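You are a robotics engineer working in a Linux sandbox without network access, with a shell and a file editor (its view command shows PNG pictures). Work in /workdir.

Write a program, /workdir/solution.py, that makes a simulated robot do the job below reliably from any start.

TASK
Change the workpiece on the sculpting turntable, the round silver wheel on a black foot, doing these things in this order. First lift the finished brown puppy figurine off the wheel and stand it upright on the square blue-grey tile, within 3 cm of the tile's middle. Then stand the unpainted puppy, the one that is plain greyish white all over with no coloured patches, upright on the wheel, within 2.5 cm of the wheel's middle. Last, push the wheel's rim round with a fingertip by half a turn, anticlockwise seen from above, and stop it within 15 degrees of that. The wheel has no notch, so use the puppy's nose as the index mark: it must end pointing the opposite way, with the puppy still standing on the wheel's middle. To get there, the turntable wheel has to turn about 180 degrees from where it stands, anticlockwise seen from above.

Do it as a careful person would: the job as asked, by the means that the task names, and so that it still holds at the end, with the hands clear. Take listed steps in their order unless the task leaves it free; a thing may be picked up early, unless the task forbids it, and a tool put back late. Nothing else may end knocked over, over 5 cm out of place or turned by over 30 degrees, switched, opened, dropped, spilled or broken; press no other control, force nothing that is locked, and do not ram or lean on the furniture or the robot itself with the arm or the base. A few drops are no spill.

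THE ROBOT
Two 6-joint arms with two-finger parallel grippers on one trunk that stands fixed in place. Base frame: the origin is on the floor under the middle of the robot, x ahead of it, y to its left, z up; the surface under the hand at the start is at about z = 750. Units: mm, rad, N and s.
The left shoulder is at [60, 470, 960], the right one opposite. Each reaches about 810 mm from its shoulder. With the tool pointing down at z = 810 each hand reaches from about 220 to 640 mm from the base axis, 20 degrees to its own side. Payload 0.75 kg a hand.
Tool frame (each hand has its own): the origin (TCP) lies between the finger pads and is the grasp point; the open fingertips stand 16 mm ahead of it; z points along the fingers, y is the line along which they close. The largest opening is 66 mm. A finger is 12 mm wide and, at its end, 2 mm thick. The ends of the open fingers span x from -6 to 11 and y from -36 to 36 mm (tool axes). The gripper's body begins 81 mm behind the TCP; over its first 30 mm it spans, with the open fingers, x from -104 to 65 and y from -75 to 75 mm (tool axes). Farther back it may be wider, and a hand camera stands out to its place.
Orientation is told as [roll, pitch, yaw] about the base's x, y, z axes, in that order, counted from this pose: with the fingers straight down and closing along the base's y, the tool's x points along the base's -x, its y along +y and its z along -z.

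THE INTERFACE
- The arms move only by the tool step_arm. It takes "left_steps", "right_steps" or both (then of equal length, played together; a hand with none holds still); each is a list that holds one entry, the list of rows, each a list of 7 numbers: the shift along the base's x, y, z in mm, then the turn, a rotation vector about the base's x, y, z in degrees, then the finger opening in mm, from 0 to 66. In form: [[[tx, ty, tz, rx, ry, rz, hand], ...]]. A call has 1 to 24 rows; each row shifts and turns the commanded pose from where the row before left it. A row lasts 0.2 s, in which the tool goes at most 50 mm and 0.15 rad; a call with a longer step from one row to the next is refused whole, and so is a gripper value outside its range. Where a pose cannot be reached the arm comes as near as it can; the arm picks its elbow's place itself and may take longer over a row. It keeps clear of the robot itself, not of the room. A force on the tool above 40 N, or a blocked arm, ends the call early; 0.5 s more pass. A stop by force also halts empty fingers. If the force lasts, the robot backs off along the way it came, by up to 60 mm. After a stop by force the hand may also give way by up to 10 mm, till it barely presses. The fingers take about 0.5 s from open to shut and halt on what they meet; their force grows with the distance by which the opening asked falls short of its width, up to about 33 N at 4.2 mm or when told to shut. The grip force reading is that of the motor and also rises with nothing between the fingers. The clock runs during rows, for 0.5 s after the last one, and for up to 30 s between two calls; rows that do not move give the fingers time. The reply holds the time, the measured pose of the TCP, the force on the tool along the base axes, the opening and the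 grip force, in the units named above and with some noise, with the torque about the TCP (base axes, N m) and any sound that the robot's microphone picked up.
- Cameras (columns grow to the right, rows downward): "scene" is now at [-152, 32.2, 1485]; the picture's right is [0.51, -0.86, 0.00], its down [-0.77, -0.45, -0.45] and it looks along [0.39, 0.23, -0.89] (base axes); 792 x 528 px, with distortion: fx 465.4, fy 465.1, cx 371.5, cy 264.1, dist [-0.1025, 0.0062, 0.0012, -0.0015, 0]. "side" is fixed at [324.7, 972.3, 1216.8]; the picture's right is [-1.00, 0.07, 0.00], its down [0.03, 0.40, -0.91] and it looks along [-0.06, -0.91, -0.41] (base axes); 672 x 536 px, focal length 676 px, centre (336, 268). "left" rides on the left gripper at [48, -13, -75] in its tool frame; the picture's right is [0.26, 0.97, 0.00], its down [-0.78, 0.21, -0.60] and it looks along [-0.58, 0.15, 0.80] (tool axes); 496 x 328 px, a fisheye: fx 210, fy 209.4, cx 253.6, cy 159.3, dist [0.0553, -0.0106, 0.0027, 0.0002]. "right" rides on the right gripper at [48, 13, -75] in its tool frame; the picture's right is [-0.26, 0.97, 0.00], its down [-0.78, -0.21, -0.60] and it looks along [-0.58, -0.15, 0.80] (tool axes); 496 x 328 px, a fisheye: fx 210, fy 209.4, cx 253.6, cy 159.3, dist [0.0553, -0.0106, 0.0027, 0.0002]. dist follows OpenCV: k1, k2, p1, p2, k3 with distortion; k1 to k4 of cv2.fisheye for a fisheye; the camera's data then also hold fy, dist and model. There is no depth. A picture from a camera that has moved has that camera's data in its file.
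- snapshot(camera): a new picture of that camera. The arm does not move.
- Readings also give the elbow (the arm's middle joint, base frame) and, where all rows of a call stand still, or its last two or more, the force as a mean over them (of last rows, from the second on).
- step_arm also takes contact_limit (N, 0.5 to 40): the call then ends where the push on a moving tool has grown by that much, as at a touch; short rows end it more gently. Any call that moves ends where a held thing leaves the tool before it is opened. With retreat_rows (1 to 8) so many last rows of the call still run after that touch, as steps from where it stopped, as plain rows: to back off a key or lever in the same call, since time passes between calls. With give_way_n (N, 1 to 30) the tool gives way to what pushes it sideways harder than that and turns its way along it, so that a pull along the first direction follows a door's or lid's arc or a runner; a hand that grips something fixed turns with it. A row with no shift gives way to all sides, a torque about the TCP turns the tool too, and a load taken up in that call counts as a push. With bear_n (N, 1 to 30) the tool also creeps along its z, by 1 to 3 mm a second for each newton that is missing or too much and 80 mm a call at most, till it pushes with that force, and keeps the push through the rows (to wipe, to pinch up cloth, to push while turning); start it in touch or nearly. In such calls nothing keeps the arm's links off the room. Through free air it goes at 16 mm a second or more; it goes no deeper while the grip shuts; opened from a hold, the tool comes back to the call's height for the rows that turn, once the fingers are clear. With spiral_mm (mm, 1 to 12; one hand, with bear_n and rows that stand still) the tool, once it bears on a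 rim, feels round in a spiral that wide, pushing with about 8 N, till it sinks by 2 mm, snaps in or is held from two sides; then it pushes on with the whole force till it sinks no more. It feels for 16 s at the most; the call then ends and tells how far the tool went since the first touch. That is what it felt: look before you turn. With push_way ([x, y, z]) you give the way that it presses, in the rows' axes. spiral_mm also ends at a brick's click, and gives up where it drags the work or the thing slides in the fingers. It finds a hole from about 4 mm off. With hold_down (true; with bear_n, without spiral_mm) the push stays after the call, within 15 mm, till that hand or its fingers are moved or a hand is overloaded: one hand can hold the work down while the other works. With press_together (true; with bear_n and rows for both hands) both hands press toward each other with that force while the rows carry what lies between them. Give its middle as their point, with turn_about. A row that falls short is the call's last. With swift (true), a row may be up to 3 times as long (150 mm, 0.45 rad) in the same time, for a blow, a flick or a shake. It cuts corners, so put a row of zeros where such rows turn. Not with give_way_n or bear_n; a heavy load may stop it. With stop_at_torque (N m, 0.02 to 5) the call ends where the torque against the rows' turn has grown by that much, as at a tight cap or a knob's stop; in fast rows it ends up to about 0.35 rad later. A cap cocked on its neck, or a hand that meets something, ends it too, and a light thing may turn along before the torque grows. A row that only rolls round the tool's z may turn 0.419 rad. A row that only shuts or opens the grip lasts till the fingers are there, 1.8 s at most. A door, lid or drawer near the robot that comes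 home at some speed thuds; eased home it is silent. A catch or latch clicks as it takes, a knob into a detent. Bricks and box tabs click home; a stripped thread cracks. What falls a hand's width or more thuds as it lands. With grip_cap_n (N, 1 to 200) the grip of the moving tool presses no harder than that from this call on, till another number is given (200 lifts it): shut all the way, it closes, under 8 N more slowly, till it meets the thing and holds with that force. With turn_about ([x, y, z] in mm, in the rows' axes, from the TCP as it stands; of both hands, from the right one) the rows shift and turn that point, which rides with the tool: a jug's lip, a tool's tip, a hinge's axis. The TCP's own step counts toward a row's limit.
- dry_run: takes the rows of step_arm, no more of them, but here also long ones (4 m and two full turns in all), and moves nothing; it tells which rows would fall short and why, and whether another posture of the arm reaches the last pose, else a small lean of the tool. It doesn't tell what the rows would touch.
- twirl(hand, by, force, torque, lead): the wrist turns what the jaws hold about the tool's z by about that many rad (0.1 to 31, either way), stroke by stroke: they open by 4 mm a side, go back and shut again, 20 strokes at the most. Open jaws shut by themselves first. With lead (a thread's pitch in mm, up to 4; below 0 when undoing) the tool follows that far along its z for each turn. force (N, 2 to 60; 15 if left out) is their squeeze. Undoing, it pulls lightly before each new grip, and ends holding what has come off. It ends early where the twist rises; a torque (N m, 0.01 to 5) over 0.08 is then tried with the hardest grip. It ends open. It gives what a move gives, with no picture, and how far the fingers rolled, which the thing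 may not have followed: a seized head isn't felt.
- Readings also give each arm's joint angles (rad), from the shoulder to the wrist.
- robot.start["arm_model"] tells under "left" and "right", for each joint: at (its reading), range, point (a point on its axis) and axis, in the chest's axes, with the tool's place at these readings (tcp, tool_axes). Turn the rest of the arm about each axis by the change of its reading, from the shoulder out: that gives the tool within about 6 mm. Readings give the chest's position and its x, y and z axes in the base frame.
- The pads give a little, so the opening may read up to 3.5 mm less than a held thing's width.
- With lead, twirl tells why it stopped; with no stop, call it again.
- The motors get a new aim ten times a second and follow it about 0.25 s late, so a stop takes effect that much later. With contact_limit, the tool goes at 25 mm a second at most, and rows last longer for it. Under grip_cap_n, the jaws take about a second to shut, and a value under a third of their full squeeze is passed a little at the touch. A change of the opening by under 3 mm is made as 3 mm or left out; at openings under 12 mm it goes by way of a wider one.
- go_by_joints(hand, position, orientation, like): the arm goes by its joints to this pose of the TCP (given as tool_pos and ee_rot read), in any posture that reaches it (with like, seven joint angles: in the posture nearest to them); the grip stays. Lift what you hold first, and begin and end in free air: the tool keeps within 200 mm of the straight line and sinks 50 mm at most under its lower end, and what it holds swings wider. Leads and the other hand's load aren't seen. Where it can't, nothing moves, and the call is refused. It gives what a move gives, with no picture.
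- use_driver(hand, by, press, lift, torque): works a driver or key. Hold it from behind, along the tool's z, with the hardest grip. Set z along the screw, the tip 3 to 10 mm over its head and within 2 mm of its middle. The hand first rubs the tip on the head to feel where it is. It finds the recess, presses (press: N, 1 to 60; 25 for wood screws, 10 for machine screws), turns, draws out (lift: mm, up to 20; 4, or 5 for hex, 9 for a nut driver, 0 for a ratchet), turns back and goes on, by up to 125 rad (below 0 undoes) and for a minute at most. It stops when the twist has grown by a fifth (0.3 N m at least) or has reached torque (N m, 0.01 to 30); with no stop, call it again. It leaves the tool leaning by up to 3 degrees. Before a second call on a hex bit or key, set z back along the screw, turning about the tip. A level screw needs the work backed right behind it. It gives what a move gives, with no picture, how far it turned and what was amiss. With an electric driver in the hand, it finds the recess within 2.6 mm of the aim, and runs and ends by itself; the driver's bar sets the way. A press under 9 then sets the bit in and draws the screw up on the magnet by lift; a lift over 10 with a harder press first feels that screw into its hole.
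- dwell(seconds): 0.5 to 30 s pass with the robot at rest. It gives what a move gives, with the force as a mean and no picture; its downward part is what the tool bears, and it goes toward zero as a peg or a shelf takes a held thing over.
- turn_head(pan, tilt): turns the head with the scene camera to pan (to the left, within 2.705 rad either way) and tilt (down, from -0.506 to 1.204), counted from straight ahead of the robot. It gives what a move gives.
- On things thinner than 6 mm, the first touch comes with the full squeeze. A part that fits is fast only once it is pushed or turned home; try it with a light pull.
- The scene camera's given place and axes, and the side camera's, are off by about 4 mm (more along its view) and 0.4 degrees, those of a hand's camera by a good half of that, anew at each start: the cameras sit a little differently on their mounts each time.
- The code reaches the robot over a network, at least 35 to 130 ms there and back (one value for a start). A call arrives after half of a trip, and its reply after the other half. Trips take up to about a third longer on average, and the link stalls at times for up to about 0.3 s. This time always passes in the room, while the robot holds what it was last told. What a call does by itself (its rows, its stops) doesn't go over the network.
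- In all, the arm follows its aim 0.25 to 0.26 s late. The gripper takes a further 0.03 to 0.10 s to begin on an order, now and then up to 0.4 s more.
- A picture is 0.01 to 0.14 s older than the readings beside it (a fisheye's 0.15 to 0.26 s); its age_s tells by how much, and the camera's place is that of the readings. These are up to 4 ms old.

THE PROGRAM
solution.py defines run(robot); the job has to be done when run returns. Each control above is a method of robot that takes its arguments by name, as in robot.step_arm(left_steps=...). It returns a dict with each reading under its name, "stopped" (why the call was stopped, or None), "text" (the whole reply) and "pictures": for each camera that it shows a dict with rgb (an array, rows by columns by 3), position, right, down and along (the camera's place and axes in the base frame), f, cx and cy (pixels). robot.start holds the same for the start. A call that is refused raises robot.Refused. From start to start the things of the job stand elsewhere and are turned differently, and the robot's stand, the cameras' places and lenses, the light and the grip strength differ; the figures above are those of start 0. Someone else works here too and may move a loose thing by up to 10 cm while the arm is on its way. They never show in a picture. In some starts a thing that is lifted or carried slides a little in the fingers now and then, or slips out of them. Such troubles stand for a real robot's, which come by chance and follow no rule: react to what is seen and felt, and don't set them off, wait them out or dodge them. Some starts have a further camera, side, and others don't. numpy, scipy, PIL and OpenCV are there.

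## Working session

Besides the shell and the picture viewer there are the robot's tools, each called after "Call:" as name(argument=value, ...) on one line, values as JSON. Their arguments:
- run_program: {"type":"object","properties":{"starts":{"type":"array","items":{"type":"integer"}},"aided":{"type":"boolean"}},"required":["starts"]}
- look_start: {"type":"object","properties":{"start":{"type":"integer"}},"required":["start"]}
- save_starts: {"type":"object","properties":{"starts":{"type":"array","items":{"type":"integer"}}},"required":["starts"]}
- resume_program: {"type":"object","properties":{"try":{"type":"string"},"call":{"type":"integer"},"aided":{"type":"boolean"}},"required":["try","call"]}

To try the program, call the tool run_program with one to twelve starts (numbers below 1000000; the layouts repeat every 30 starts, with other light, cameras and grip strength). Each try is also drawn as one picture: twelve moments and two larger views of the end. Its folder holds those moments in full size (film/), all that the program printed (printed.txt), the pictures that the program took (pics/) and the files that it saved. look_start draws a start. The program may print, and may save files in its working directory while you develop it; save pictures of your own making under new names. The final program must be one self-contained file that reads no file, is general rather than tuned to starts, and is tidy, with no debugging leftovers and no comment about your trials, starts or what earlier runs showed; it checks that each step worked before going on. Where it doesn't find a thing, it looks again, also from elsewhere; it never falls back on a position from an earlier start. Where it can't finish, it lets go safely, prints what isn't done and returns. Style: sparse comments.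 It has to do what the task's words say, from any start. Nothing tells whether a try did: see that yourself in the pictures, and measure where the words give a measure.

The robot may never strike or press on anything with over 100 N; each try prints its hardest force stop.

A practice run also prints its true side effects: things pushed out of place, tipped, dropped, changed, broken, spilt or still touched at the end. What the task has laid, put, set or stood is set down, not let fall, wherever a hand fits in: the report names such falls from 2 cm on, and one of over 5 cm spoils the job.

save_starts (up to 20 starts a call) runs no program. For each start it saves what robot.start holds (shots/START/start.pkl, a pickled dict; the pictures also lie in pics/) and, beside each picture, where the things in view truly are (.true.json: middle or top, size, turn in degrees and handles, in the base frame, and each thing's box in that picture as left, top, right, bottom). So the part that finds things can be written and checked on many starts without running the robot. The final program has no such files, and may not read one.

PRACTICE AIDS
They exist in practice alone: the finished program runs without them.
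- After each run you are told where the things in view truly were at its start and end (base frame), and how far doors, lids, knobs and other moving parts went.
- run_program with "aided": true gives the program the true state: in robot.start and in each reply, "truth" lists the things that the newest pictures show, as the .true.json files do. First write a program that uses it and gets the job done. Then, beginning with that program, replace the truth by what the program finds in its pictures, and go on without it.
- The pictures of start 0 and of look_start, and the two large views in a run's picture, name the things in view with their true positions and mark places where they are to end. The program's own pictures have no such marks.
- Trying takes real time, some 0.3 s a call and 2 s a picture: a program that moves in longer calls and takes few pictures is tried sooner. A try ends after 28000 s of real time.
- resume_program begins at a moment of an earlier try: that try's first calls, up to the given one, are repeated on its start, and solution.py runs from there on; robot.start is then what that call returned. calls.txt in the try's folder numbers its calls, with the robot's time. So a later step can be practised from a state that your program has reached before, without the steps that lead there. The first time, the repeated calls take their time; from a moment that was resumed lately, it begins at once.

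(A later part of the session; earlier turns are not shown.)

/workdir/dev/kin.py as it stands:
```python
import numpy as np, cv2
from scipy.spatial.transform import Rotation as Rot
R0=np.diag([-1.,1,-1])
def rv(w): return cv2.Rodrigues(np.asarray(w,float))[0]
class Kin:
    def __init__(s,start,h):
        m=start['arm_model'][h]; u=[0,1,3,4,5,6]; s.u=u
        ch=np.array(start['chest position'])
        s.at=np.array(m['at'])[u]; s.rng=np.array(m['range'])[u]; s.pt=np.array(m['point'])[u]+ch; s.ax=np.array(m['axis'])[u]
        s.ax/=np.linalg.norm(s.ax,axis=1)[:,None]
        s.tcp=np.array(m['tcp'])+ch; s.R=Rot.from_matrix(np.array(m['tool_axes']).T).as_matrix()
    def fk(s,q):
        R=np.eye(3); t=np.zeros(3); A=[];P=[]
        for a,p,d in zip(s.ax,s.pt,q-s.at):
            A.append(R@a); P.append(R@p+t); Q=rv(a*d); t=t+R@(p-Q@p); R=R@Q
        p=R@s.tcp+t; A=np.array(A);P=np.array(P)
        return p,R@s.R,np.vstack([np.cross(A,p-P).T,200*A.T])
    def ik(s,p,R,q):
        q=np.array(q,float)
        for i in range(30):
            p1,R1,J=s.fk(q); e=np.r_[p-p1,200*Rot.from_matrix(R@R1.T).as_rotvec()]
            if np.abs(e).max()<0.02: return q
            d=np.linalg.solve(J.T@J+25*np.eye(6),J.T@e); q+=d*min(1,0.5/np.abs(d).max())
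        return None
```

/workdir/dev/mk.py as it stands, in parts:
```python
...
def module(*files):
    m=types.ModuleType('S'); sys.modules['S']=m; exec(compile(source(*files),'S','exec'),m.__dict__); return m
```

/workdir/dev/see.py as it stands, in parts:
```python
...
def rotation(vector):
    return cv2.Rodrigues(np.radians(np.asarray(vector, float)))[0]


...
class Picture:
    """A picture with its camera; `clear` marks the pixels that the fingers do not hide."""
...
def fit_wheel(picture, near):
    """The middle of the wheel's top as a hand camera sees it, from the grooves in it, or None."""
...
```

```bash
cd /workdir/dev; cat > lg.py <<'E'
import pickle,glob,numpy as np,cv2,sys
def folder(run,start=None):
    return glob.glob(f'/workdir/runs/{int(run):03d}_start{"*" if start is None else start}')[0]
def load(run,start=None):
    return pickle.load(open(folder(run,start)+'/log.pkl','rb'))
def truth(st):
    return {t['name']:t for t in st['truth'] if 'centre' in t}
def sheet(ims,cols,path,z=1):
    ims=[np.clip(i,0,255).astype(np.uint8) for i in ims]
    h=max(i.shape[0] for i in ims); w=max(i.shape[1] for i in ims)
    ims=[np.pad(i,((0,h-i.shape[0]),(0,w-i.shape[1]),(0,0))) for i in ims]
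    while len(ims)%cols: ims.append(ims[0]*0)
    o=np.vstack([np.hstack(ims[k:k+cols]) for k in range(0,len(ims),cols)])
    if z!=1: o=cv2.resize(o,None,fx=z,fy=z,interpolation=cv2.INTER_CUBIC if z>1 else cv2.INTER_AREA)
    cv2.imwrite(path,o[...,::-1])
E
cat > t3.py <<'E'
import pickle,json,time,mk,numpy as np
from lg import *
from kin import *
from scipy.optimize import least_squares
S=mk.module('see.py'); np.set_printoptions(precision=1,suppress=True,linewidth=150)
allobs={}
for i in (10,18,6):
  st,log=load(5,i); w=np.array(truth(st)['turntable wheel']['centre'])+[0,0,5]
  for h in ('left','right'):
    K=Kin(st,h); obs=[]
    for n,t,k,r in log:
        if n=='step_arm': last=r
        if t=='cal' and k['camera']==h:
            P=S.Picture(r['pictures'][h]); f=S.fit_wheel(P,w)
            if f is None: print('none'); continue
            q=np.array(last[h+'_joint angles'])[K.u]
            print(i,h,np.degrees(q).round(),f[0]-[*w,0,0],int(f[1]),int(f[2]))
            if f[1]>70: obs.append((q,f[0]))
    allobs[i,h]=(K,obs,w)
    def res(x):
        out=[]
        for q,f in obs:
            p0,Ra,_=K.fk(q); p1,Rb,_=K.fk(q+np.radians(x[:6])); D=rv(np.radians(Ra@x[6:9]))@Rb@Ra.T
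            c=D@(f[:3]-p0)+p1+Ra@x[9:12]; n=D@S.rotation([*f[3:],0])[:,2]
            out+=list(c-w)+list(np.degrees(n[:2])*2)
        return np.r_[out,x[:6]/4,x[6:9]/.3,x[9:]/2.5]
    o=least_squares(res,np.zeros(12)); print('  fit',o.x,'rms',np.sqrt((o.fun[:-12].reshape(-1,5)**2).mean(0))/[1,1,1,2,2])
pickle.dump(allobs,open('obs.pkl','wb'))
E
python3 t3.py
```

```text
10 left [53. 15. 97.  1. 48. -1.] [ -8.5 -10.8  -0.3  -5.4   4.1] 178 187
10 left [ 43.  25.  91.  27.  53. -71.] [-0.7 -8.   5.4 -3.8  3.8] 199 205
10 left [  41.   40.   65.   26.   81. -103.] [ -3.4 -10.1   6.1  -2.7   2.9] 207 215
10 left [ 64.  24.  92. -27.  52.  70.] [-9.6 -5.2 -8.  -4.2 -1. ] 136 170
10 left [ 66.  39.  66. -26.  80. 103.] [-10.3  -5.6 -12.6  -5.1   2.6] 170 181
10 left [ 53.  14. 114.   3.  16.  -3.] [ 0.5 -1.8  0.9 -5.3  4.1] 197 209
10 left [53. 27. 83.  1. 59. -1.] [-8.5 -9.9 -1.2 -4.7  3.7] 194 204
10 left [ 53.   6. 118.   1.  36.  -2.] [58.4 -9.7 10.3 -2.9  0.1] 42 75
10 left [ 38.  21.  97.  23.  54. -73.] [ 8.7 -8.6  7.7 -2.8  2.7] 142 166
10 left [ 69.  20.  98. -23.  53.  72.] [-10.8   3.  -11.7  -4.8   3.8] 153 171
  fit [ 1.2  0.7 -1.1 -4.4  1.5 -4.4 -0.3  0.4  0.  -1.5  1.1 -2.7] rms [0.6 0.6 0.7 1.5 0.4]
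10 right [58. 31. 71.  1. 58. -1.] [ 7.2  0.8 -0.1 -0.5 -3.2] 160 175
10 right [ 68.  39.  65. -22.  61.  62.] [ 1.5  6.7  4.9  0.1 -3.3] 195 201
10 right [ 71.  47.  51. -25.  85.  99.] [ 3.8  8.5  6.9  0.5 -3. ] 158 172
10 right [ 50.  41.  63.  23.  64. -63.] [ 5.8 -2.9 -5.9 -1.6 -2.9] 188 205
10 right [ 47.  50.  46.  25.  89. -98.] [ 9.2 -2.  -8.4 -2.9 -3.3] 169 192
10 right [58. 27. 93.  3. 25. -4.] [-2.2  1.7  1.1 -0.8 -2.4] 202 217
10 right [59. 46. 49.  1. 75. -1.] [ 7.3  1.3 -0.3 -1.1 -3.2] 195 213
10 right [58. 19. 98.  2. 43. -2.] [ 3.   0.7  2.3 -0.8 -2.8] 129 158
10 right [ 72.  34.  75. -19.  61.  65.] [ 1.2  6.6  8.   0.1 -2.9] 135 153
10 right [ 46.  36.  72.  20.  64. -66.] [35.4 20.2 16.2  1.   1.6] 29 55
  fit [-1.3  0.  -0.7  3.4  2.  -1.8 -0.3 -0.2 -0.  -0.5  1.1  3.1] rms [0.3 0.4 0.4 0.2 0.3]
18 left [49. 21. 88.  1. 51. -1.] [ 0.7 -1.5 -4.3 -1.9  1. ] 138 152
18 left [ 39.  30.  81.  25.  57. -67.] [ 1.7 -0.3 -3.4  0.   1.4] 160 170
18 left [ 37.  48.  50.  25.  87. -99.] [ 1.2 -0.7 -5.   1.4  0.6] 139 161
18 left [ 59.  30.  83. -25.  54.  66.] [-0.9 -1.5 -4.6 -2.2  0.5] 138 140
18 left [ 61.  46.  54. -25.  83. 100.] [ 0.4 -1.5 -6.5 -1.5 -0.6] 150 167
18 left [ 49.  18. 107.   4.  20.  -4.] [ 1.3 -0.4 -3.5 -1.9  1.8] 136 158
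18 left [49. 34. 72.  1. 65. -1.] [ 0.2 -0.4 -4.  -0.8  0.7] 158 186
18 left [ 49.  10. 111.   2.  38.  -2.] [ 64.4 -10.5   2.2  -1.9   1.4] 42 76
18 left [ 35.  26.  89.  21.  57. -70.] [ 6.9 -0.7 -3.7 -0.4  1. ] 120 133
18 left [ 63.  25.  91. -21.  55.  69.] [ 69.9 -20.  -15.2   0.5  -2.2] 31 67
  fit [ 0.2 -0.1 -0.3 -0.4  0.8 -3.8  0.  -0.1  0.  -0.6 -0.9 -1.6] rms [0.3 0.3 0.5 0.2 0.3]
18 right [55. 37. 61.  1. 62. -0.] [ 9.1 -5.4 -9.2 -3.6 -2.7] 193 201
18 right [ 63.  46.  53. -22.  66.  59.] [10.9 -1.7 -1.7 -2.9 -2.3] 173 197
18 right [ 67.  48.  50. -26.  86. 100.] [12.5 -2.2  2.9 -2.7 -4. ] 184 197
18 right [ 47.  48.  49.  22.  70. -59.] [  1.6  -5.  -14.7  -4.1  -2.4] 179 190
18 right [ 43.  50.  46.  26.  89. -99.] [ -0.8  -7.  -17.5  -4.   -2.2] 176 186
18 right [55. 32. 85.  2. 28. -2.] [-0.2  1.7 -9.3 -3.3 -2.4] 197 206
18 right [55. 46. 50.  1. 74. -1.] [ 8.6 -4.6 -9.4 -3.9 -2.9] 181 195
18 right [55. 24. 90.  1. 46. -1.] [  1.6  -1.2 -11.   -3.7  -2.6] 134 156
18 right [ 67.  41.  63. -19.  65.  63.] [11.1  0.9  1.7 -2.7 -2.6] 141 163
18 right [ 43.  41.  62.  20.  68. -64.] [ -2.   -5.6 -17.8  -2.5  -1.6] 132 155
  fit [-1.2 -1.2  0.8  4.2 -0.6 -0.2 -0.1 -0.2  0.   3.9 -0.1 -0.9] rms [0.7 0.9 0.7 0.4 0.5]
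6 left [56. 22. 86.  1. 52. -1.] [-5.8 -1.5  2.6 -3.4  3.4] 169 177
6 left [ 47.  32.  78.  25.  58. -67.] [ 2.4 -1.2  7.4 -2.1  2.6] 187 207
6 left [ 45.  50.  46.  25.  89. -98.] [ 0.7 -4.7  7.1 -1.7  2.7] 180 205
6 left [ 66.  31.  81. -25.  55.  66.] [-9.6  2.4 -4.4 -3.2  3.2] 179 198
6 left [ 68.  48.  49. -25.  86.  99.] [-10.1  -1.2  -7.2  -3.2   2.2] 167 176
6 left [ 56.  20. 104.   3.  21.  -3.] [0.7 6.  0.5 0.6 4.3] 109 164
6 left [56. 36. 68.  1. 66. -1.] [-6.1 -1.1  1.1 -2.8  2.8] 204 219
6 left [ 56.  12. 109.   2.  39.  -2.] [ 30.4 -16.5  11.3  -0.8  -1.8] 47 97
6 left [ 42.  28.  86.  21.  58. -69.] [ 8.9 -3.   9.5 -2.1  2.2] 138 164
6 left [ 70.  27.  88. -21.  56.  69.] [-9.4  9.  -5.4 -2.5  2.4] 125 145
  fit [ 1.1  0.2 -0.4 -3.5  0.5 -2.9  0.1 -0.1 -0.  -2.1 -1.3  2.6] rms [0.7 0.5 0.9 0.4 1.2]
6 right [56. 22. 86.  1. 52. -2.] [-1.2 -6.9 -8.5  1.4  4. ] 146 170
6 right [ 66.  31.  81. -25.  55.  66.] [  5.  -17.4  -8.8   0.3   3.3] 172 189
6 right [ 68.  48.  50. -26.  86.  99.] [ -1.2 -19.1  -8.4   0.    3.2] 165 192
6 right [ 47.  32.  79.  26.  57. -67.] [-2.8  1.2  0.5  0.8  4.7] 183 192
6 right [ 45.  50.  46.  25.  89. -98.] [-7.2 -0.4  4.3  0.2  3.7] 168 193
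6 right [ 56.  20. 104.   4.  21.  -4.] [ 7.9 -8.1 -9.1  0.4  3.9] 156 182
6 right [56. 35. 69.  1. 65. -1.] [-1.  -7.3 -6.5  0.4  3.9] 190 206
6 right [ 56.  12. 109.   2.  38.  -2.] [78.7 13.8 15.9 -0.6 -0. ] 32 48
6 right [ 70.  27.  88. -21.  56.  69.] [55.4 37.9  3.9  0.1  1.6] 25 55
6 right [ 42.  28.  87.  22.  58. -70.] [0.  2.1 1.2 0.6 3.8] 117 156
  fit [ 1.7 -0.2  0.4 -3.1 -2.4 -1.3  0.2  0.1  0.   3.3  2.4 -5.3] rms [0.3 0.2 0.7 0.3 0.4]
```

```bash
cd /workdir; ls; ls dev runs; cat dev/see.py; cat dev/mk.py
```

```text
dev
pics
runs
shots
solution.py
start0
dev:
a.png
b.png
base.py
c.png
cam.py
fit0.pkl
fit1.pkl
fit2.py
fitmodel.py
kin.py
lg.py
mk.py
model.py
obs.pkl
parts.pkl
pol.py
see.py
sheet.py
t1.py
t2.py
t3.py
z2.py
zoom.py

runs:
002_start3
003_start3
004_start3
005_start10
005_start18
005_start6
"""Swap the puppy figurine on the sculpting turntable and push the wheel round by half a turn."""
from dataclasses import dataclass

import cv2
import numpy as np
from scipy.optimize import least_squares
from scipy.spatial.transform import Rotation

# Lengths are in mm and angles in degrees, in the base frame; joint angles are in rad.
TABLE_Z = 750.0
TILE_Z, TILE_HALF = TABLE_Z + 6, 60.0
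WHEEL_Z, WHEEL_R, GROOVES = TABLE_Z + 41, 75.0, (20.0, 35.0, 50.0)
STAND_X, STAND_Z = 190.0, 836.0  # front edge and top of the robot's own stand
WORK_MIDDLE, WORK_HALF = np.array([420.0, 0.0]), (260.0, 560.0)
UP = np.array([0.0, 0.0, 1.0])

# The figurine as ellipsoids (x: nose, y: ears, z: up from its foot):
# middle, half axes, roll, yaw, log shade of the brown one. Parts off the middle come in pairs.
PUPPY_PARTS = [
#PARTS
]
PUPPY_MIDDLE = np.array([0.0, 0.0, 28.0])
PUPPY_RADIUS = 32.0
USUAL_LIGHT = np.float32([0, 0, 0, 0, 0.1, -0.3, 0, 0, -0.1, 0, 0, -0.2])


def turn(axis, degrees):
    return Rotation.from_euler(axis, degrees, degrees=True).as_matrix()


def rotation(vector):
    return cv2.Rodrigues(np.radians(np.asarray(vector, float)))[0]


def rotation_vector(matrix):
    return Rotation.from_matrix(matrix).as_rotvec(degrees=True)


def wrap(degrees):
    return (degrees + 180) % 360 - 180


def bearing(v):
    return float(np.degrees(np.arctan2(v[1], v[0])))


def direction(degrees):
    a = np.radians(degrees)
    return np.stack([np.cos(a), np.sin(a), np.zeros_like(a)], -1)


def apart(a, b):
    return float(np.hypot(a[0] - b[0], a[1] - b[1]))


def blur(image, sigma):
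    return cv2.GaussianBlur(image, (0, 0), sigma)


def disc(radius):
    n = 2 * int(round(radius)) + 1
    return cv2.getStructuringElement(cv2.MORPH_ELLIPSE, (n, n))


def correlate(image, kernel):
    return cv2.filter2D(image, -1, np.float32(kernel), borderType=cv2.BORDER_CONSTANT)


def peak(score):
    return np.unravel_index(np.argmax(score), score.shape)


class Picture:
    """A picture with its camera; `clear` marks the pixels that the fingers do not hide."""

    def __init__(self, data):
        self.rgb = np.float32(data["rgb"])
        self.log = np.log(self.rgb[..., 1] + 25)
        self.position = np.array(data["position"], float)
        self.axes = Rotation.from_matrix(np.array([data["right"], data["down"], data["along"]]).T).as_matrix()
        self.focal = np.array([data["f"], data.get("fy", data["f"])])
        self.centre = np.array([data["cx"], data["cy"]])
        self.lens = np.array(data.get("dist", np.zeros(5)), float)
        self.on_hand = data.get("model") == "fisheye"
        self.clear = 1 - np.float32(self._black_parts())

    def _black_parts(self):
        bright = blur(self.rgb, 1).max(-1)
        dark = np.uint8(bright < 0.3 * np.percentile(bright, 90))
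        _, labels, stats, _ = cv2.connectedComponentsWithStats(cv2.morphologyEx(dark, cv2.MORPH_OPEN, disc(2)))
        large = stats[:, cv2.CC_STAT_AREA] > 1500
        large[0] = False
        return cv2.dilate(np.uint8(large[labels]), disc(3))

    def project(self, points):
        q, k = (points - self.position) @ self.axes, self.lens
        if self.on_hand:
            r = np.hypot(q[..., 0], q[..., 1]) + 1e-9
            t = np.arctan2(r, q[..., 2])
            flat = q[..., :2] * (t * np.polyval([*k[3::-1], 1], t * t) / r)[..., None]
        else:
            x, y = np.moveaxis(np.clip(q[..., :2] / np.maximum(q[..., 2:], 1), -1.4, 1.4), -1, 0)
            r2 = x * x + y * y
            g = 1 + r2 * (k[0] + r2 * (k[1] + r2 * k[4]))
            flat = np.stack([x * g + 2 * k[2] * x * y + k[3] * (r2 + 2 * x * x),
                             y * g + 2 * k[3] * x * y + k[2] * (r2 + 2 * y * y)], -1)
        return flat * self.focal + self.centre

    def sample(self, image, points):
        """The image's values at a grid of points in space, and which of them are in plain view."""
        uv = np.float32(self.project(points))
        values = cv2.remap(image, uv, None, cv2.INTER_CUBIC, borderMode=cv2.BORDER_REPLICATE)
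        seen = cv2.remap(self.clear, uv, None, cv2.INTER_LINEAR) > 0.99
        if self.position[2] > STAND_Z:
            share = (STAND_Z - points[..., 2]) / (self.position[2] - points[..., 2])
            seen &= points[..., 0] + share * (self.position[0] - points[..., 0]) > STAND_X
        return values, np.float32(seen)

    def mm_per_pixel(self, point):
        return np.linalg.norm(point - self.position) / self.focal[0]


def level_grid(middle, z, half, step):
    x, y = (np.arange(-(h // step), h // step + 1) * step for h in np.broadcast_to(half, 2))
    x, y = np.meshgrid(middle[0] + x, middle[1] + y, indexing="ij")
    return np.dstack([x, y, np.full_like(x, z, float)])


def tint(rgb):
    """Log blue and log green against red."""
    return np.log((rgb[..., [2, 1]] + 4).clip(1) / (rgb[..., :1] + 4).clip(1))


def find_tile(picture, near=None):
    """The middle of the bluest grey patch if that is a square of the tile's size, else None."""
    step = 2.0
    grid = level_grid(WORK_MIDDLE, TILE_Z, WORK_HALF, step) if near is None else level_grid(near, TILE_Z, 200, step)
    rgb, seen = picture.sample(blur(picture.rgb, 1), grid)
    blue, green = np.moveaxis(tint(blur(rgb, 0.8)), -1, 0)
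    grey = (np.abs(blue) < 0.45) & (np.abs(green - blue / 2) < 0.1) & (seen > 0)
    bluest = cv2.erode(np.float32(np.where(grey, blue, -9)), disc(12 / step)).max()
    votes = np.where(grey & (blue > bluest - 0.09), seen, -seen)
    offsets = level_grid((0, 0), 0, 104, step)
    pull = 0 if near is None else 0.3 * np.linalg.norm(grid[..., :2] - near[:2], axis=-1)
    fits = []
    for angle in range(0, 90, 3):
        out = np.abs(offsets @ turn("z", angle)).max(-1) - TILE_HALF
        kernel = np.where(out < 0, 1.0, np.where(out < 12, -1.0, 0.0))
        score = correlate(votes, kernel) - pull
        fits.append((score.max(), peak(score), kernel))
    _, at, kernel = max(fits, key=lambda fit: fit[0])
    inside, border = ([correlate(m, part)[at] for m in (votes, seen)] for part in (kernel > 0, kernel < 0))
    if inside[1] < 0.25 * (kernel > 0).sum() or border[1] < 0.25 * (kernel < 0).sum():
        return None
    return grid[at] if inside[0] > 0.55 * inside[1] and border[0] < -0.75 * border[1] else None


def find_wheel(picture, near=None):
    """The middle of the wheel's top from the edge of its rim, or None."""
    step = 1.5
    grid = level_grid(WORK_MIDDLE, WHEEL_Z, WORK_HALF, step) if near is None else level_grid(near, WHEEL_Z, 200, step)
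    image, seen = picture.sample(picture.log, grid)
    gx, gy = np.gradient(blur(image, 0.9))
    weight = seen / (gx * gx + gy * gy + 0.012 ** 2)
    x, y, _ = np.moveaxis(level_grid((0, 0), 0, 84, step), -1, 0)
    ring = np.exp(-0.5 * ((np.hypot(x, y) - WHEEL_R) / 1.5) ** 2)
    ring, twice = ring / ring.sum(), 2 * np.arctan2(y, x)
    score = (correlate((gx * gx - gy * gy) * weight, ring * np.cos(twice))
             + correlate(2 * gx * gy * weight, ring * np.sin(twice)))
    at = peak(score)
    return (grid[at], score[at])


def fit_wheel(picture, near):
    """The middle of the wheel's top as a hand camera sees it, from the grooves in it, or None."""
    fine = blur(picture.log, 0.7)
    lines = np.clip(cv2.morphologyEx(fine, cv2.MORPH_BLACKHAT, disc(2)), 0, 0.08)
    lines -= blur(lines, 3)
    radius = np.linalg.norm(level_grid((0, 0), 0, 56, 1.0), axis=-1)
    rings = sum(np.exp(-0.5 * (radius - r) ** 2) for r in GROOVES)
    fits = []
    for z in WHEEL_Z + np.arange(-15, 16, 5):
        grid = level_grid(near, z, 95, 1.0)
        score = correlate(np.multiply(*picture.sample(lines, grid)), rings)
        fits.append((score.max(), grid[peak(score)]))
    start = max(fits, key=lambda fit: fit[0])[1]

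    spokes = np.tile(direction(np.arange(0, 360, 4.0)), (len(GROOVES), 1))
    radii = np.repeat(GROOVES, 90)
    pose = np.r_[start, 0, 0]
    for width in (3.0, 2.0, 1.5):
        across = np.linspace(-width, width, 25)
        points = pose[:3] + (spokes[:, None] * (radii[:, None] + across)[..., None]) @ rotation([*pose[3:], 0]).T
        values, seen = picture.sample(lines, points)
        values = cv2.blur(values, (1, 3))
        best = values.argmax(1)
        used = (seen.min(1) > 0) & (values.max(1) > 0.006) & (best > 0) & (best < 24)
        if used.sum() < 40:
            return None
        rays, wanted = points[np.arange(len(best)), best][used] - picture.position, radii[used]
        weights = np.sqrt(np.minimum(values.max(1)[used] / 0.03, 1))

        def misses(q):
            normal = rotation([*q[3:], 0])[:, 2]
            hits = picture.position + rays * ((q[:3] - picture.position) @ normal / (rays @ normal))[:, None]
            off = (np.linalg.norm(hits - q[:3], axis=1) - wanted) * weights
            return np.r_[off, (q[2] - WHEEL_Z) / 20, q[3:] / 8]

        fit = least_squares(misses, pose, loss="soft_l1", f_scale=0.3)
        pose = fit.x
    return pose, (np.abs(fit.fun[:-3] / weights) < 0.5).sum(), used.sum()


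@dataclass
class Pose:
    """Where a puppy is: its foot, its axes, and how much of the picture there the model explains."""
    foot: np.ndarray
    axes: np.ndarray
    fit: float = 0.0

    def at(self, point):
        return self.foot + self.axes @ point

    def moved(self, shift, spin):
        axes = rotation(spin) @ self.axes
        return Pose(self.middle + shift - axes @ PUPPY_MIDDLE, axes)

    @property
    def middle(self):
        return self.at(PUPPY_MIDDLE)

    @property
    def nose(self):
        return bearing(self.axes[:, 0])

    @property
    def tilt(self):
        return float(np.degrees(np.arccos(np.clip(self.axes[2, 2], -1, 1))))


class Figurine:
    """Ray-casts the puppy into terms whose weighted sum gives its look in any soft light."""

    def __init__(self, parts):
        rows = [(p, side) for p in parts for side in ((1, -1) if p[1] else (1,))]
        self.centres = np.float32([(p[0], side * p[1], p[2]) for p, side in rows])
        scaled = np.array([turn("xz", [side * p[6], side * p[7]]) / p[3:6] for p, side in rows])
        forms = np.float32(scaled @ scaled.transpose(0, 2, 1))
        self.shades = np.float32([p[8] for p, _ in rows])
        self.square = forms.reshape(-1, 9).T
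        self.slope = forms.transpose(1, 0, 2).reshape(3, -1)
        self.linear = np.einsum("kij,kj->ki", forms, self.centres)
        self.constant = (self.linear * self.centres).sum(1)

    def _product(self, a, b):
        return (a[:, :, None] * b[:, None]).reshape(-1, 9) @ self.square

    def _level(self, points):
        return self._product(points, points) - 2 * points @ self.linear.T + self.constant

    def cast(self, eye, rays, pose):
        """The rays that hit, and there: 1, shade, normal, occlusion, direction of the occlusion."""
        axes, middle = np.float32(pose.axes), np.float32(PUPPY_MIDDLE)
        eye, rays = np.float32((eye - pose.foot) @ pose.axes), rays @ axes
        points = eye + rays * (rays @ (middle - eye))[:, None]
        hit = np.flatnonzero(((points - middle) ** 2).sum(1) < PUPPY_RADIUS ** 2)
        rays, points = rays[hit], points[hit]
        a, b = self._product(rays, rays), self._product(rays, points) - rays @ self.linear.T
        root = b * b - a * (self._level(points) - 1)
        depths = np.where(root > 0, (-b - np.sqrt(np.abs(root))) / a, np.float32(1e4))
        points = points + rays * depths.min(1)[:, None]
        keep = (depths.min(1) < 1e3) & (points[:, 2] > 0)
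        hit, points, part = hit[keep], points[keep], depths.argmin(1)[keep]
        own = np.arange(len(hit)), part
        away = (points @ self.slope).reshape(len(hit), len(self.shades), 3) - self.linear
        away /= np.sqrt(np.einsum("nki,nki->nk", away, away))[..., None]
        normals = away[own]
        close = 1 / np.sqrt(np.maximum(self._level(points), 1))
        cover = np.clip((close - np.einsum("nki,ni->nk", away, normals)) / (1 + close), 0, 1)
        cover *= np.sqrt(cover) * close * close
        cover[own] = 0
        bent = -np.einsum("nk,nki->ni", cover, away)
        return hit, np.column_stack([np.ones(len(hit), np.float32), self.shades[part], normals @ axes.T,
                                     cover.sum(1), bent @ axes.T])


FIGURINE = Figurine(PUPPY_PARTS)


class View:
    """A square cut-out of a picture, seen straight toward a point, for matching the figurine."""

    def __init__(self, picture, middle, half, step, brown):
        self.eye, self.step, self.brown = picture.position, step, brown
        self.along = (middle - self.eye) / np.linalg.norm(middle - self.eye)
        down = np.cross(self.along, picture.axes[:, 0])
        self.down = down / np.linalg.norm(down)
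        self.right = np.cross(self.down, self.along)
        self.offsets = level_grid((0, 0), 0, half, step)[..., :2]
        self.points = middle + self.offsets @ np.array([self.down, self.right])
        rays = (self.points - self.eye).reshape(-1, 3)
        self.rays = np.float32(rays / np.linalg.norm(rays, axis=1, keepdims=True))
        image, self.seen = picture.sample(picture.log, self.points)
        self.softness = 0.8 * picture.mm_per_pixel(middle)
        self.share = blur(self.seen, 4 / step)[..., None] + 1e-3
        self.detail = self.band(image[..., None], 0)[..., 0]

    def band(self, layers, softness=None):
        softness = self.softness if softness is None else softness
        seen = self.seen[..., None]
        layers = np.atleast_3d(blur(layers, np.hypot(0.8, softness / self.step)))
        return (layers - np.atleast_3d(blur(layers * seen, 4 / self.step)) / self.share) * seen

    def terms(self, pose):
        """Nine terms for the figurine, two for the slope of the background and one for the shadow."""
        out = np.zeros((len(self.rays), 12), np.float32)
        out[:, 9:11] = self.offsets.reshape(-1, 2) / 30
        floor = min(pose.at(FIGURINE.centres[k])[2] for k in (0, 1)) - 11
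        ground = self.rays * np.float32((floor - self.eye[2]) / np.minimum(self.rays[:, 2:], -0.05))
        for k in (0, 1):
            v = np.float32(pose.at(FIGURINE.centres[k]) - self.eye) - ground
            d2 = np.einsum("ni,ni->n", v, v)
            out[:, 11] += 170 * v[:, 2] / (d2 * np.sqrt(d2))
        hit, values = FIGURINE.cast(self.eye, self.rays, pose)
        out[hit] = 0
        out[hit, :9] = values
        out[:, 1] *= self.brown
        return out.reshape(*self.seen.shape, 12)

    def explain(self, pose):
        """Fits the light near the figurine: weights, their terms, what is left and where it counts."""
        terms = self.terms(pose)
        zone = cv2.dilate(np.uint8(terms[..., 0]), disc(4 / self.step)) * self.seen > 0
        a, y = self.band(terms)[zone], self.detail[zone]
        light = np.linalg.solve(a.T @ a + 0.3 * np.eye(12), a.T @ y + 0.3 * USUAL_LIGHT).astype(np.float32)
        return light, a, y - a @ light, zone
import pickle,numpy as np,types,sys
NAMES='head body ear ear_tip cheek nose eye bow heart arm foot tail'.split()
def parts_text():
    t=pickle.load(open('/workdir/dev/parts.pkl','rb'))
    return '\n'.join('    ('+', '.join(('%.1f'%(v+0.0)) if j not in(6,7) else '%d'%round(v) for j,v in enumerate(r)).replace('-0.0','0.0')+'),  # '+n.replace('_',' ') for r,n in zip(t,NAMES))
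def source(*files):
    return '\n\n'.join(open('/workdir/dev/'+f).read() for f in files).replace('#PARTS',parts_text())
def module(*files):
    m=types.ModuleType('S'); sys.modules['S']=m; exec(compile(source(*files),'S','exec'),m.__dict__); return m
```

```bash
cd /workdir; cat dev/base.py; cat dev/kin.py; cat dev/lg.py; cat dev/t3.py; cat solution.py | tail -80
```

```text
import pickle, numpy as np, cv2
from scipy.spatial.transform import Rotation as Rot
R0=np.diag([-1.,1,-1])
def rotz(d): return Rot.from_euler('z',d,degrees=True).as_matrix()
def roty(d): return Rot.from_euler('y',d,degrees=True).as_matrix()
def rotx(d): return Rot.from_euler('x',d,degrees=True).as_matrix()
class Rig:
    def __init__(s,robot):
        s.r=robot; s.verbose=True; s.last=robot.start; s.log=[]; s.grip={'left':66,'right':66}
        s.cmd={h:s.pose(h) for h in('left','right')}
    def pose(s,h):
        return np.array(s.last[h+'_tool_pos'],float), Rot.from_euler('xyz',s.last[h+'_ee_rot']).as_matrix()@R0
    def call(s,name,tag='',**k):
        r=getattr(s.r,name)(**k)
        if 'left_tool_pos' in r: s.last=r
        s.log.append((name,tag,k,r))
        return r
    def rows(s,h,rows,tag='',**k):
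        for row in rows:
            p,R=s.cmd[h]; s.cmd[h]=(p+row[:3],Rot.from_rotvec(row[3:6],degrees=True).as_matrix()@R)
        r=s.call('step_arm',tag,**{h+'_steps':[[[float(v) for v in x] for x in rows]]},**k)
        p,R=s.pose(h)
        if s.verbose: print(tag,h,'t',r['t'],'pos',p,'err',np.round(p-s.cmd[h][0],1),'rerr',np.round(Rot.from_matrix(R@s.cmd[h][1].T).as_rotvec(degrees=True),1),'F',r[h+'_contact_force'],'open',r[h+'_opening'],r[h+'_finger_force'],r['stopped'],list(r.get('pictures',{})))
        return r
    def go(s,h,p,R,step=30,tag='',hold=0,**k):
        p0,Rc=s.cmd[h]; d=np.array(p,float)-p0; w=Rot.from_matrix(R@Rc.T).as_rotvec(degrees=True)
        n=int(max(1,np.ceil(np.linalg.norm(d)/step),np.ceil(np.linalg.norm(w)/8)))
        rows=[list(d/n)+list(w/n)+[s.grip[h]]]*n+[[0]*6+[s.grip[h]]]*hold
        for i in range(0,len(rows),24): r=s.rows(h,rows[i:i+24],tag,**k)
        return r
    def snap(s,c,tag=''): return s.call('snapshot',tag,camera=c)
    def save(s): pickle.dump((s.r.start,s.log),open('log.pkl','wb'))
def thing(r,name):
    T=r['truth']
    if isinstance(T,dict): T=T.get('things',T)
    for t in T:
        if t['name']==name and 'centre' in t: return t
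def tr(g,cam='scene'):
    r=g.snap(cam)
    print('   ',[(t['name'][:5],t.get('centre'),t.get('yaw'),t.get('tilt')) if 'puppy' in t['name'] else t['now'] for t in r['truth'] if 'puppy' in t['name'] or 'wheel' in t['name']])
    return r
def fine(g,h,p,R,n=2,**k):
    p=np.array(p,float)
    g.go(h,p,R,**k)
    for i in range(n):
        e=p-g.pose(h)[0]
        if np.linalg.norm(e)<1: break
        g.go(h,g.cmd[h][0]+e,R,tag='  fix')
def lean(yaw,a): return rotz(yaw)@roty(-a)@R0
import numpy as np, cv2
from scipy.spatial.transform import Rotation as Rot
R0=np.diag([-1.,1,-1])
def rv(w): return cv2.Rodrigues(np.asarray(w,float))[0]
class Kin:
    def __init__(s,start,h):
        m=start['arm_model'][h]; u=[0,1,3,4,5,6]; s.u=u
        ch=np.array(start['chest position'])
        s.at=np.array(m['at'])[u]; s.rng=np.array(m['range'])[u]; s.pt=np.array(m['point'])[u]+ch; s.ax=np.array(m['axis'])[u]
        s.ax/=np.linalg.norm(s.ax,axis=1)[:,None]
        s.tcp=np.array(m['tcp'])+ch; s.R=Rot.from_matrix(np.array(m['tool_axes']).T).as_matrix()
    def fk(s,q):
        R=np.eye(3); t=np.zeros(3); A=[];P=[]
        for a,p,d in zip(s.ax,s.pt,q-s.at):
            A.append(R@a); P.append(R@p+t); Q=rv(a*d); t=t+R@(p-Q@p); R=R@Q
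        p=R@s.tcp+t; A=np.array(A);P=np.array(P)
        return p,R@s.R,np.vstack([np.cross(A,p-P).T,200*A.T])
    def ik(s,p,R,q):
        q=np.array(q,float)
        for i in range(30):
            p1,R1,J=s.fk(q); e=np.r_[p-p1,200*Rot.from_matrix(R@R1.T).as_rotvec()]
            if np.abs(e).max()<0.02: return q
            d=np.linalg.solve(J.T@J+25*np.eye(6),J.T@e); q+=d*min(1,0.5/np.abs(d).max())
        return None
import pickle,glob,numpy as np,cv2,sys
def folder(run,start=None):
    return glob.glob(f'/workdir/runs/{int(run):03d}_start{"*" if start is None else start}')[0]
def load(run,start=None):
    return pickle.load(open(folder(run,start)+'/log.pkl','rb'))
def truth(st):
    return {t['name']:t for t in st['truth'] if 'centre' in t}
def sheet(ims,cols,path,z=1):
    ims=[np.clip(i,0,255).astype(np.uint8) for i in ims]
    h=max(i.shape[0] for i in ims); w=max(i.shape[1] for i in ims)
    ims=[np.pad(i,((0,h-i.shape[0]),(0,w-i.shape[1]),(0,0))) for i in ims]
    while len(ims)%cols: ims.append(ims[0]*0)
    o=np.vstack([np.hstack(ims[k:k+cols]) for k in range(0,len(ims),cols)])
    if z!=1: o=cv2.resize(o,None,fx=z,fy=z,interpolation=cv2.INTER_CUBIC if z>1 else cv2.INTER_AREA)
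    cv2.imwrite(path,o[...,::-1])
import pickle,json,time,mk,numpy as np
from lg import *
from kin import *
from scipy.optimize import least_squares
S=mk.module('see.py'); np.set_printoptions(precision=1,suppress=True,linewidth=150)
allobs={}
for i in (10,18,6):
  st,log=load(5,i); w=np.array(truth(st)['turntable wheel']['centre'])+[0,0,5]
  for h in ('left','right'):
    K=Kin(st,h); obs=[]
    for n,t,k,r in log:
        if n=='step_arm': last=r
        if t=='cal' and k['camera']==h:
            P=S.Picture(r['pictures'][h]); f=S.fit_wheel(P,w)
            if f is None: print('none'); continue
            q=np.array(last[h+'_joint angles'])[K.u]
            print(i,h,np.degrees(q).round(),f[0]-[*w,0,0],int(f[1]),int(f[2]))
            if f[1]>70: obs.append((q,f[0]))
    allobs[i,h]=(K,obs,w)
    def res(x):
        out=[]
        for q,f in obs:
            p0,Ra,_=K.fk(q); p1,Rb,_=K.fk(q+np.radians(x[:6])); D=rv(np.radians(Ra@x[6:9]))@Rb@Ra.T
            c=D@(f[:3]-p0)+p1+Ra@x[9:12]; n=D@S.rotation([*f[3:],0])[:,2]
            out+=list(c-w)+list(np.degrees(n[:2])*2)
        return np.r_[out,x[:6]/4,x[6:9]/.3,x[9:]/2.5]
    o=least_squares(res,np.zeros(12)); print('  fit',o.x,'rms',np.sqrt((o.fun[:-12].reshape(-1,5)**2).mean(0))/[1,1,1,2,2])
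pickle.dump(allobs,open('obs.pkl','wb'))
import pickle, numpy as np, cv2
from scipy.spatial.transform import Rotation as Rot
R0=np.diag([-1.,1,-1])
def rotz(d): return Rot.from_euler('z',d,degrees=True).as_matrix()
def roty(d): return Rot.from_euler('y',d,degrees=True).as_matrix()
def rotx(d): return Rot.from_euler('x',d,degrees=True).as_matrix()
class Rig:
    def __init__(s,robot):
        s.r=robot; s.verbose=True; s.last=robot.start; s.log=[]; s.grip={'left':66,'right':66}
        s.cmd={h:s.pose(h) for h in('left','right')}
    def pose(s,h):
        return np.array(s.last[h+'_tool_pos'],float), Rot.from_euler('xyz',s.last[h+'_ee_rot']).as_matrix()@R0
    def call(s,name,tag='',**k):
        r=getattr(s.r,name)(**k)
        if 'left_tool_pos' in r: s.last=r
        s.log.append((name,tag,k,r))
        return r
    def rows(s,h,rows,tag='',**k):
        for row in rows:
            p,R=s.cmd[h]; s.cmd[h]=(p+row[:3],Rot.from_rotvec(row[3:6],degrees=True).as_matrix()@R)
        r=s.call('step_arm',tag,**{h+'_steps':[[[float(v) for v in x] for x in rows]]},**k)
        p,R=s.pose(h)
        if s.verbose: print(tag,h,'t',r['t'],'pos',p,'err',np.round(p-s.cmd[h][0],1),'rerr',np.round(Rot.from_matrix(R@s.cmd[h][1].T).as_rotvec(degrees=True),1),'F',r[h+'_contact_force'],'open',r[h+'_opening'],r[h+'_finger_force'],r['stopped'],list(r.get('pictures',{})))
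        return r
    def go(s,h,p,R,step=30,tag='',hold=0,**k):
        p0,Rc=s.cmd[h]; d=np.array(p,float)-p0; w=Rot.from_matrix(R@Rc.T).as_rotvec(degrees=True)
        n=int(max(1,np.ceil(np.linalg.norm(d)/step),np.ceil(np.linalg.norm(w)/8)))
        rows=[list(d/n)+list(w/n)+[s.grip[h]]]*n+[[0]*6+[s.grip[h]]]*hold
        for i in range(0,len(rows),24): r=s.rows(h,rows[i:i+24],tag,**k)
        return r
    def snap(s,c,tag=''): return s.call('snapshot',tag,camera=c)
    def save(s): pickle.dump((s.r.start,s.log),open('log.pkl','wb'))
def thing(r,name):
    T=r['truth']
    if isinstance(T,dict): T=T.get('things',T)
    for t in T:
        if t['name']==name and 'centre' in t: return t
def tr(g,cam='scene'):
    r=g.snap(cam)
    print('   ',[(t['name'][:5],t.get('centre'),t.get('yaw'),t.get('tilt')) if 'puppy' in t['name'] else t['now'] for t in r['truth'] if 'puppy' in t['name'] or 'wheel' in t['name']])
    return r
def fine(g,h,p,R,n=2,**k):
    p=np.array(p,float)
    g.go(h,p,R,**k)
    for i in range(n):
        e=p-g.pose(h)[0]
        if np.linalg.norm(e)<1: break
        g.go(h,g.cmd[h][0]+e,R,tag='  fix')
def lean(yaw,a): return rotz(yaw)@roty(-a)@R0
def run(robot):
    g=Rig(robot); g.verbose=False
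    c=np.array(thing(robot.start,'turntable wheel')['centre']); w=np.array(thing(robot.start,'unpainted puppy figurine')['centre']); tile=np.array(thing(robot.start,'grey work tile')['centre'])
    g.call('turn_head',pan=0,tilt=0.9)
    g.go('right',[330,-380,980],R0); g.go('left',[330,380,980],R0); g.snap('scene')
    for h,sy in (('left',470),('right',-470)):
        d=c-[60,sy,0]; rad=np.degrees(np.arctan2(d[1],d[0])); far=np.hypot(*d[:2])
        for dy,le,back,off in [(0,20,110,0),(-45,25,70,0),(-85,25,70,0),(45,25,70,0),(85,25,70,0),(0,35,70,0),(0,10,70,0),(0,20,70,90),(-45,20,60,68),(45,20,60,68)]:
            R=lean(rad+dy,le); p=c+[0,0,40]-back*R[:,2]-off*(rotz(rad+dy)@[1,0,0])
            wr=p-200*R[:,2]-[60,sy,960]; ex=max(0,np.linalg.norm(wr)-575); p=p-ex*1.1*(rotz(rad)@[1,0,0])
            g.go(h,p+[0,0,25],R); g.go(h,p,R,hold=1); g.snap(h,'cal')
        if h=='right':
            for dy in (-60,0,60):
                R=lean(rad+dy,20); p=w+[0,0,10]-55*R[:,2]; g.go(h,p+[0,0,60],R); g.go(h,p,R,hold=1); g.snap(h,'white')
            g.go(h,p+[0,0,80],R)
        g.go(h,[330,sy*.8,980],R0)
    g.save()
```

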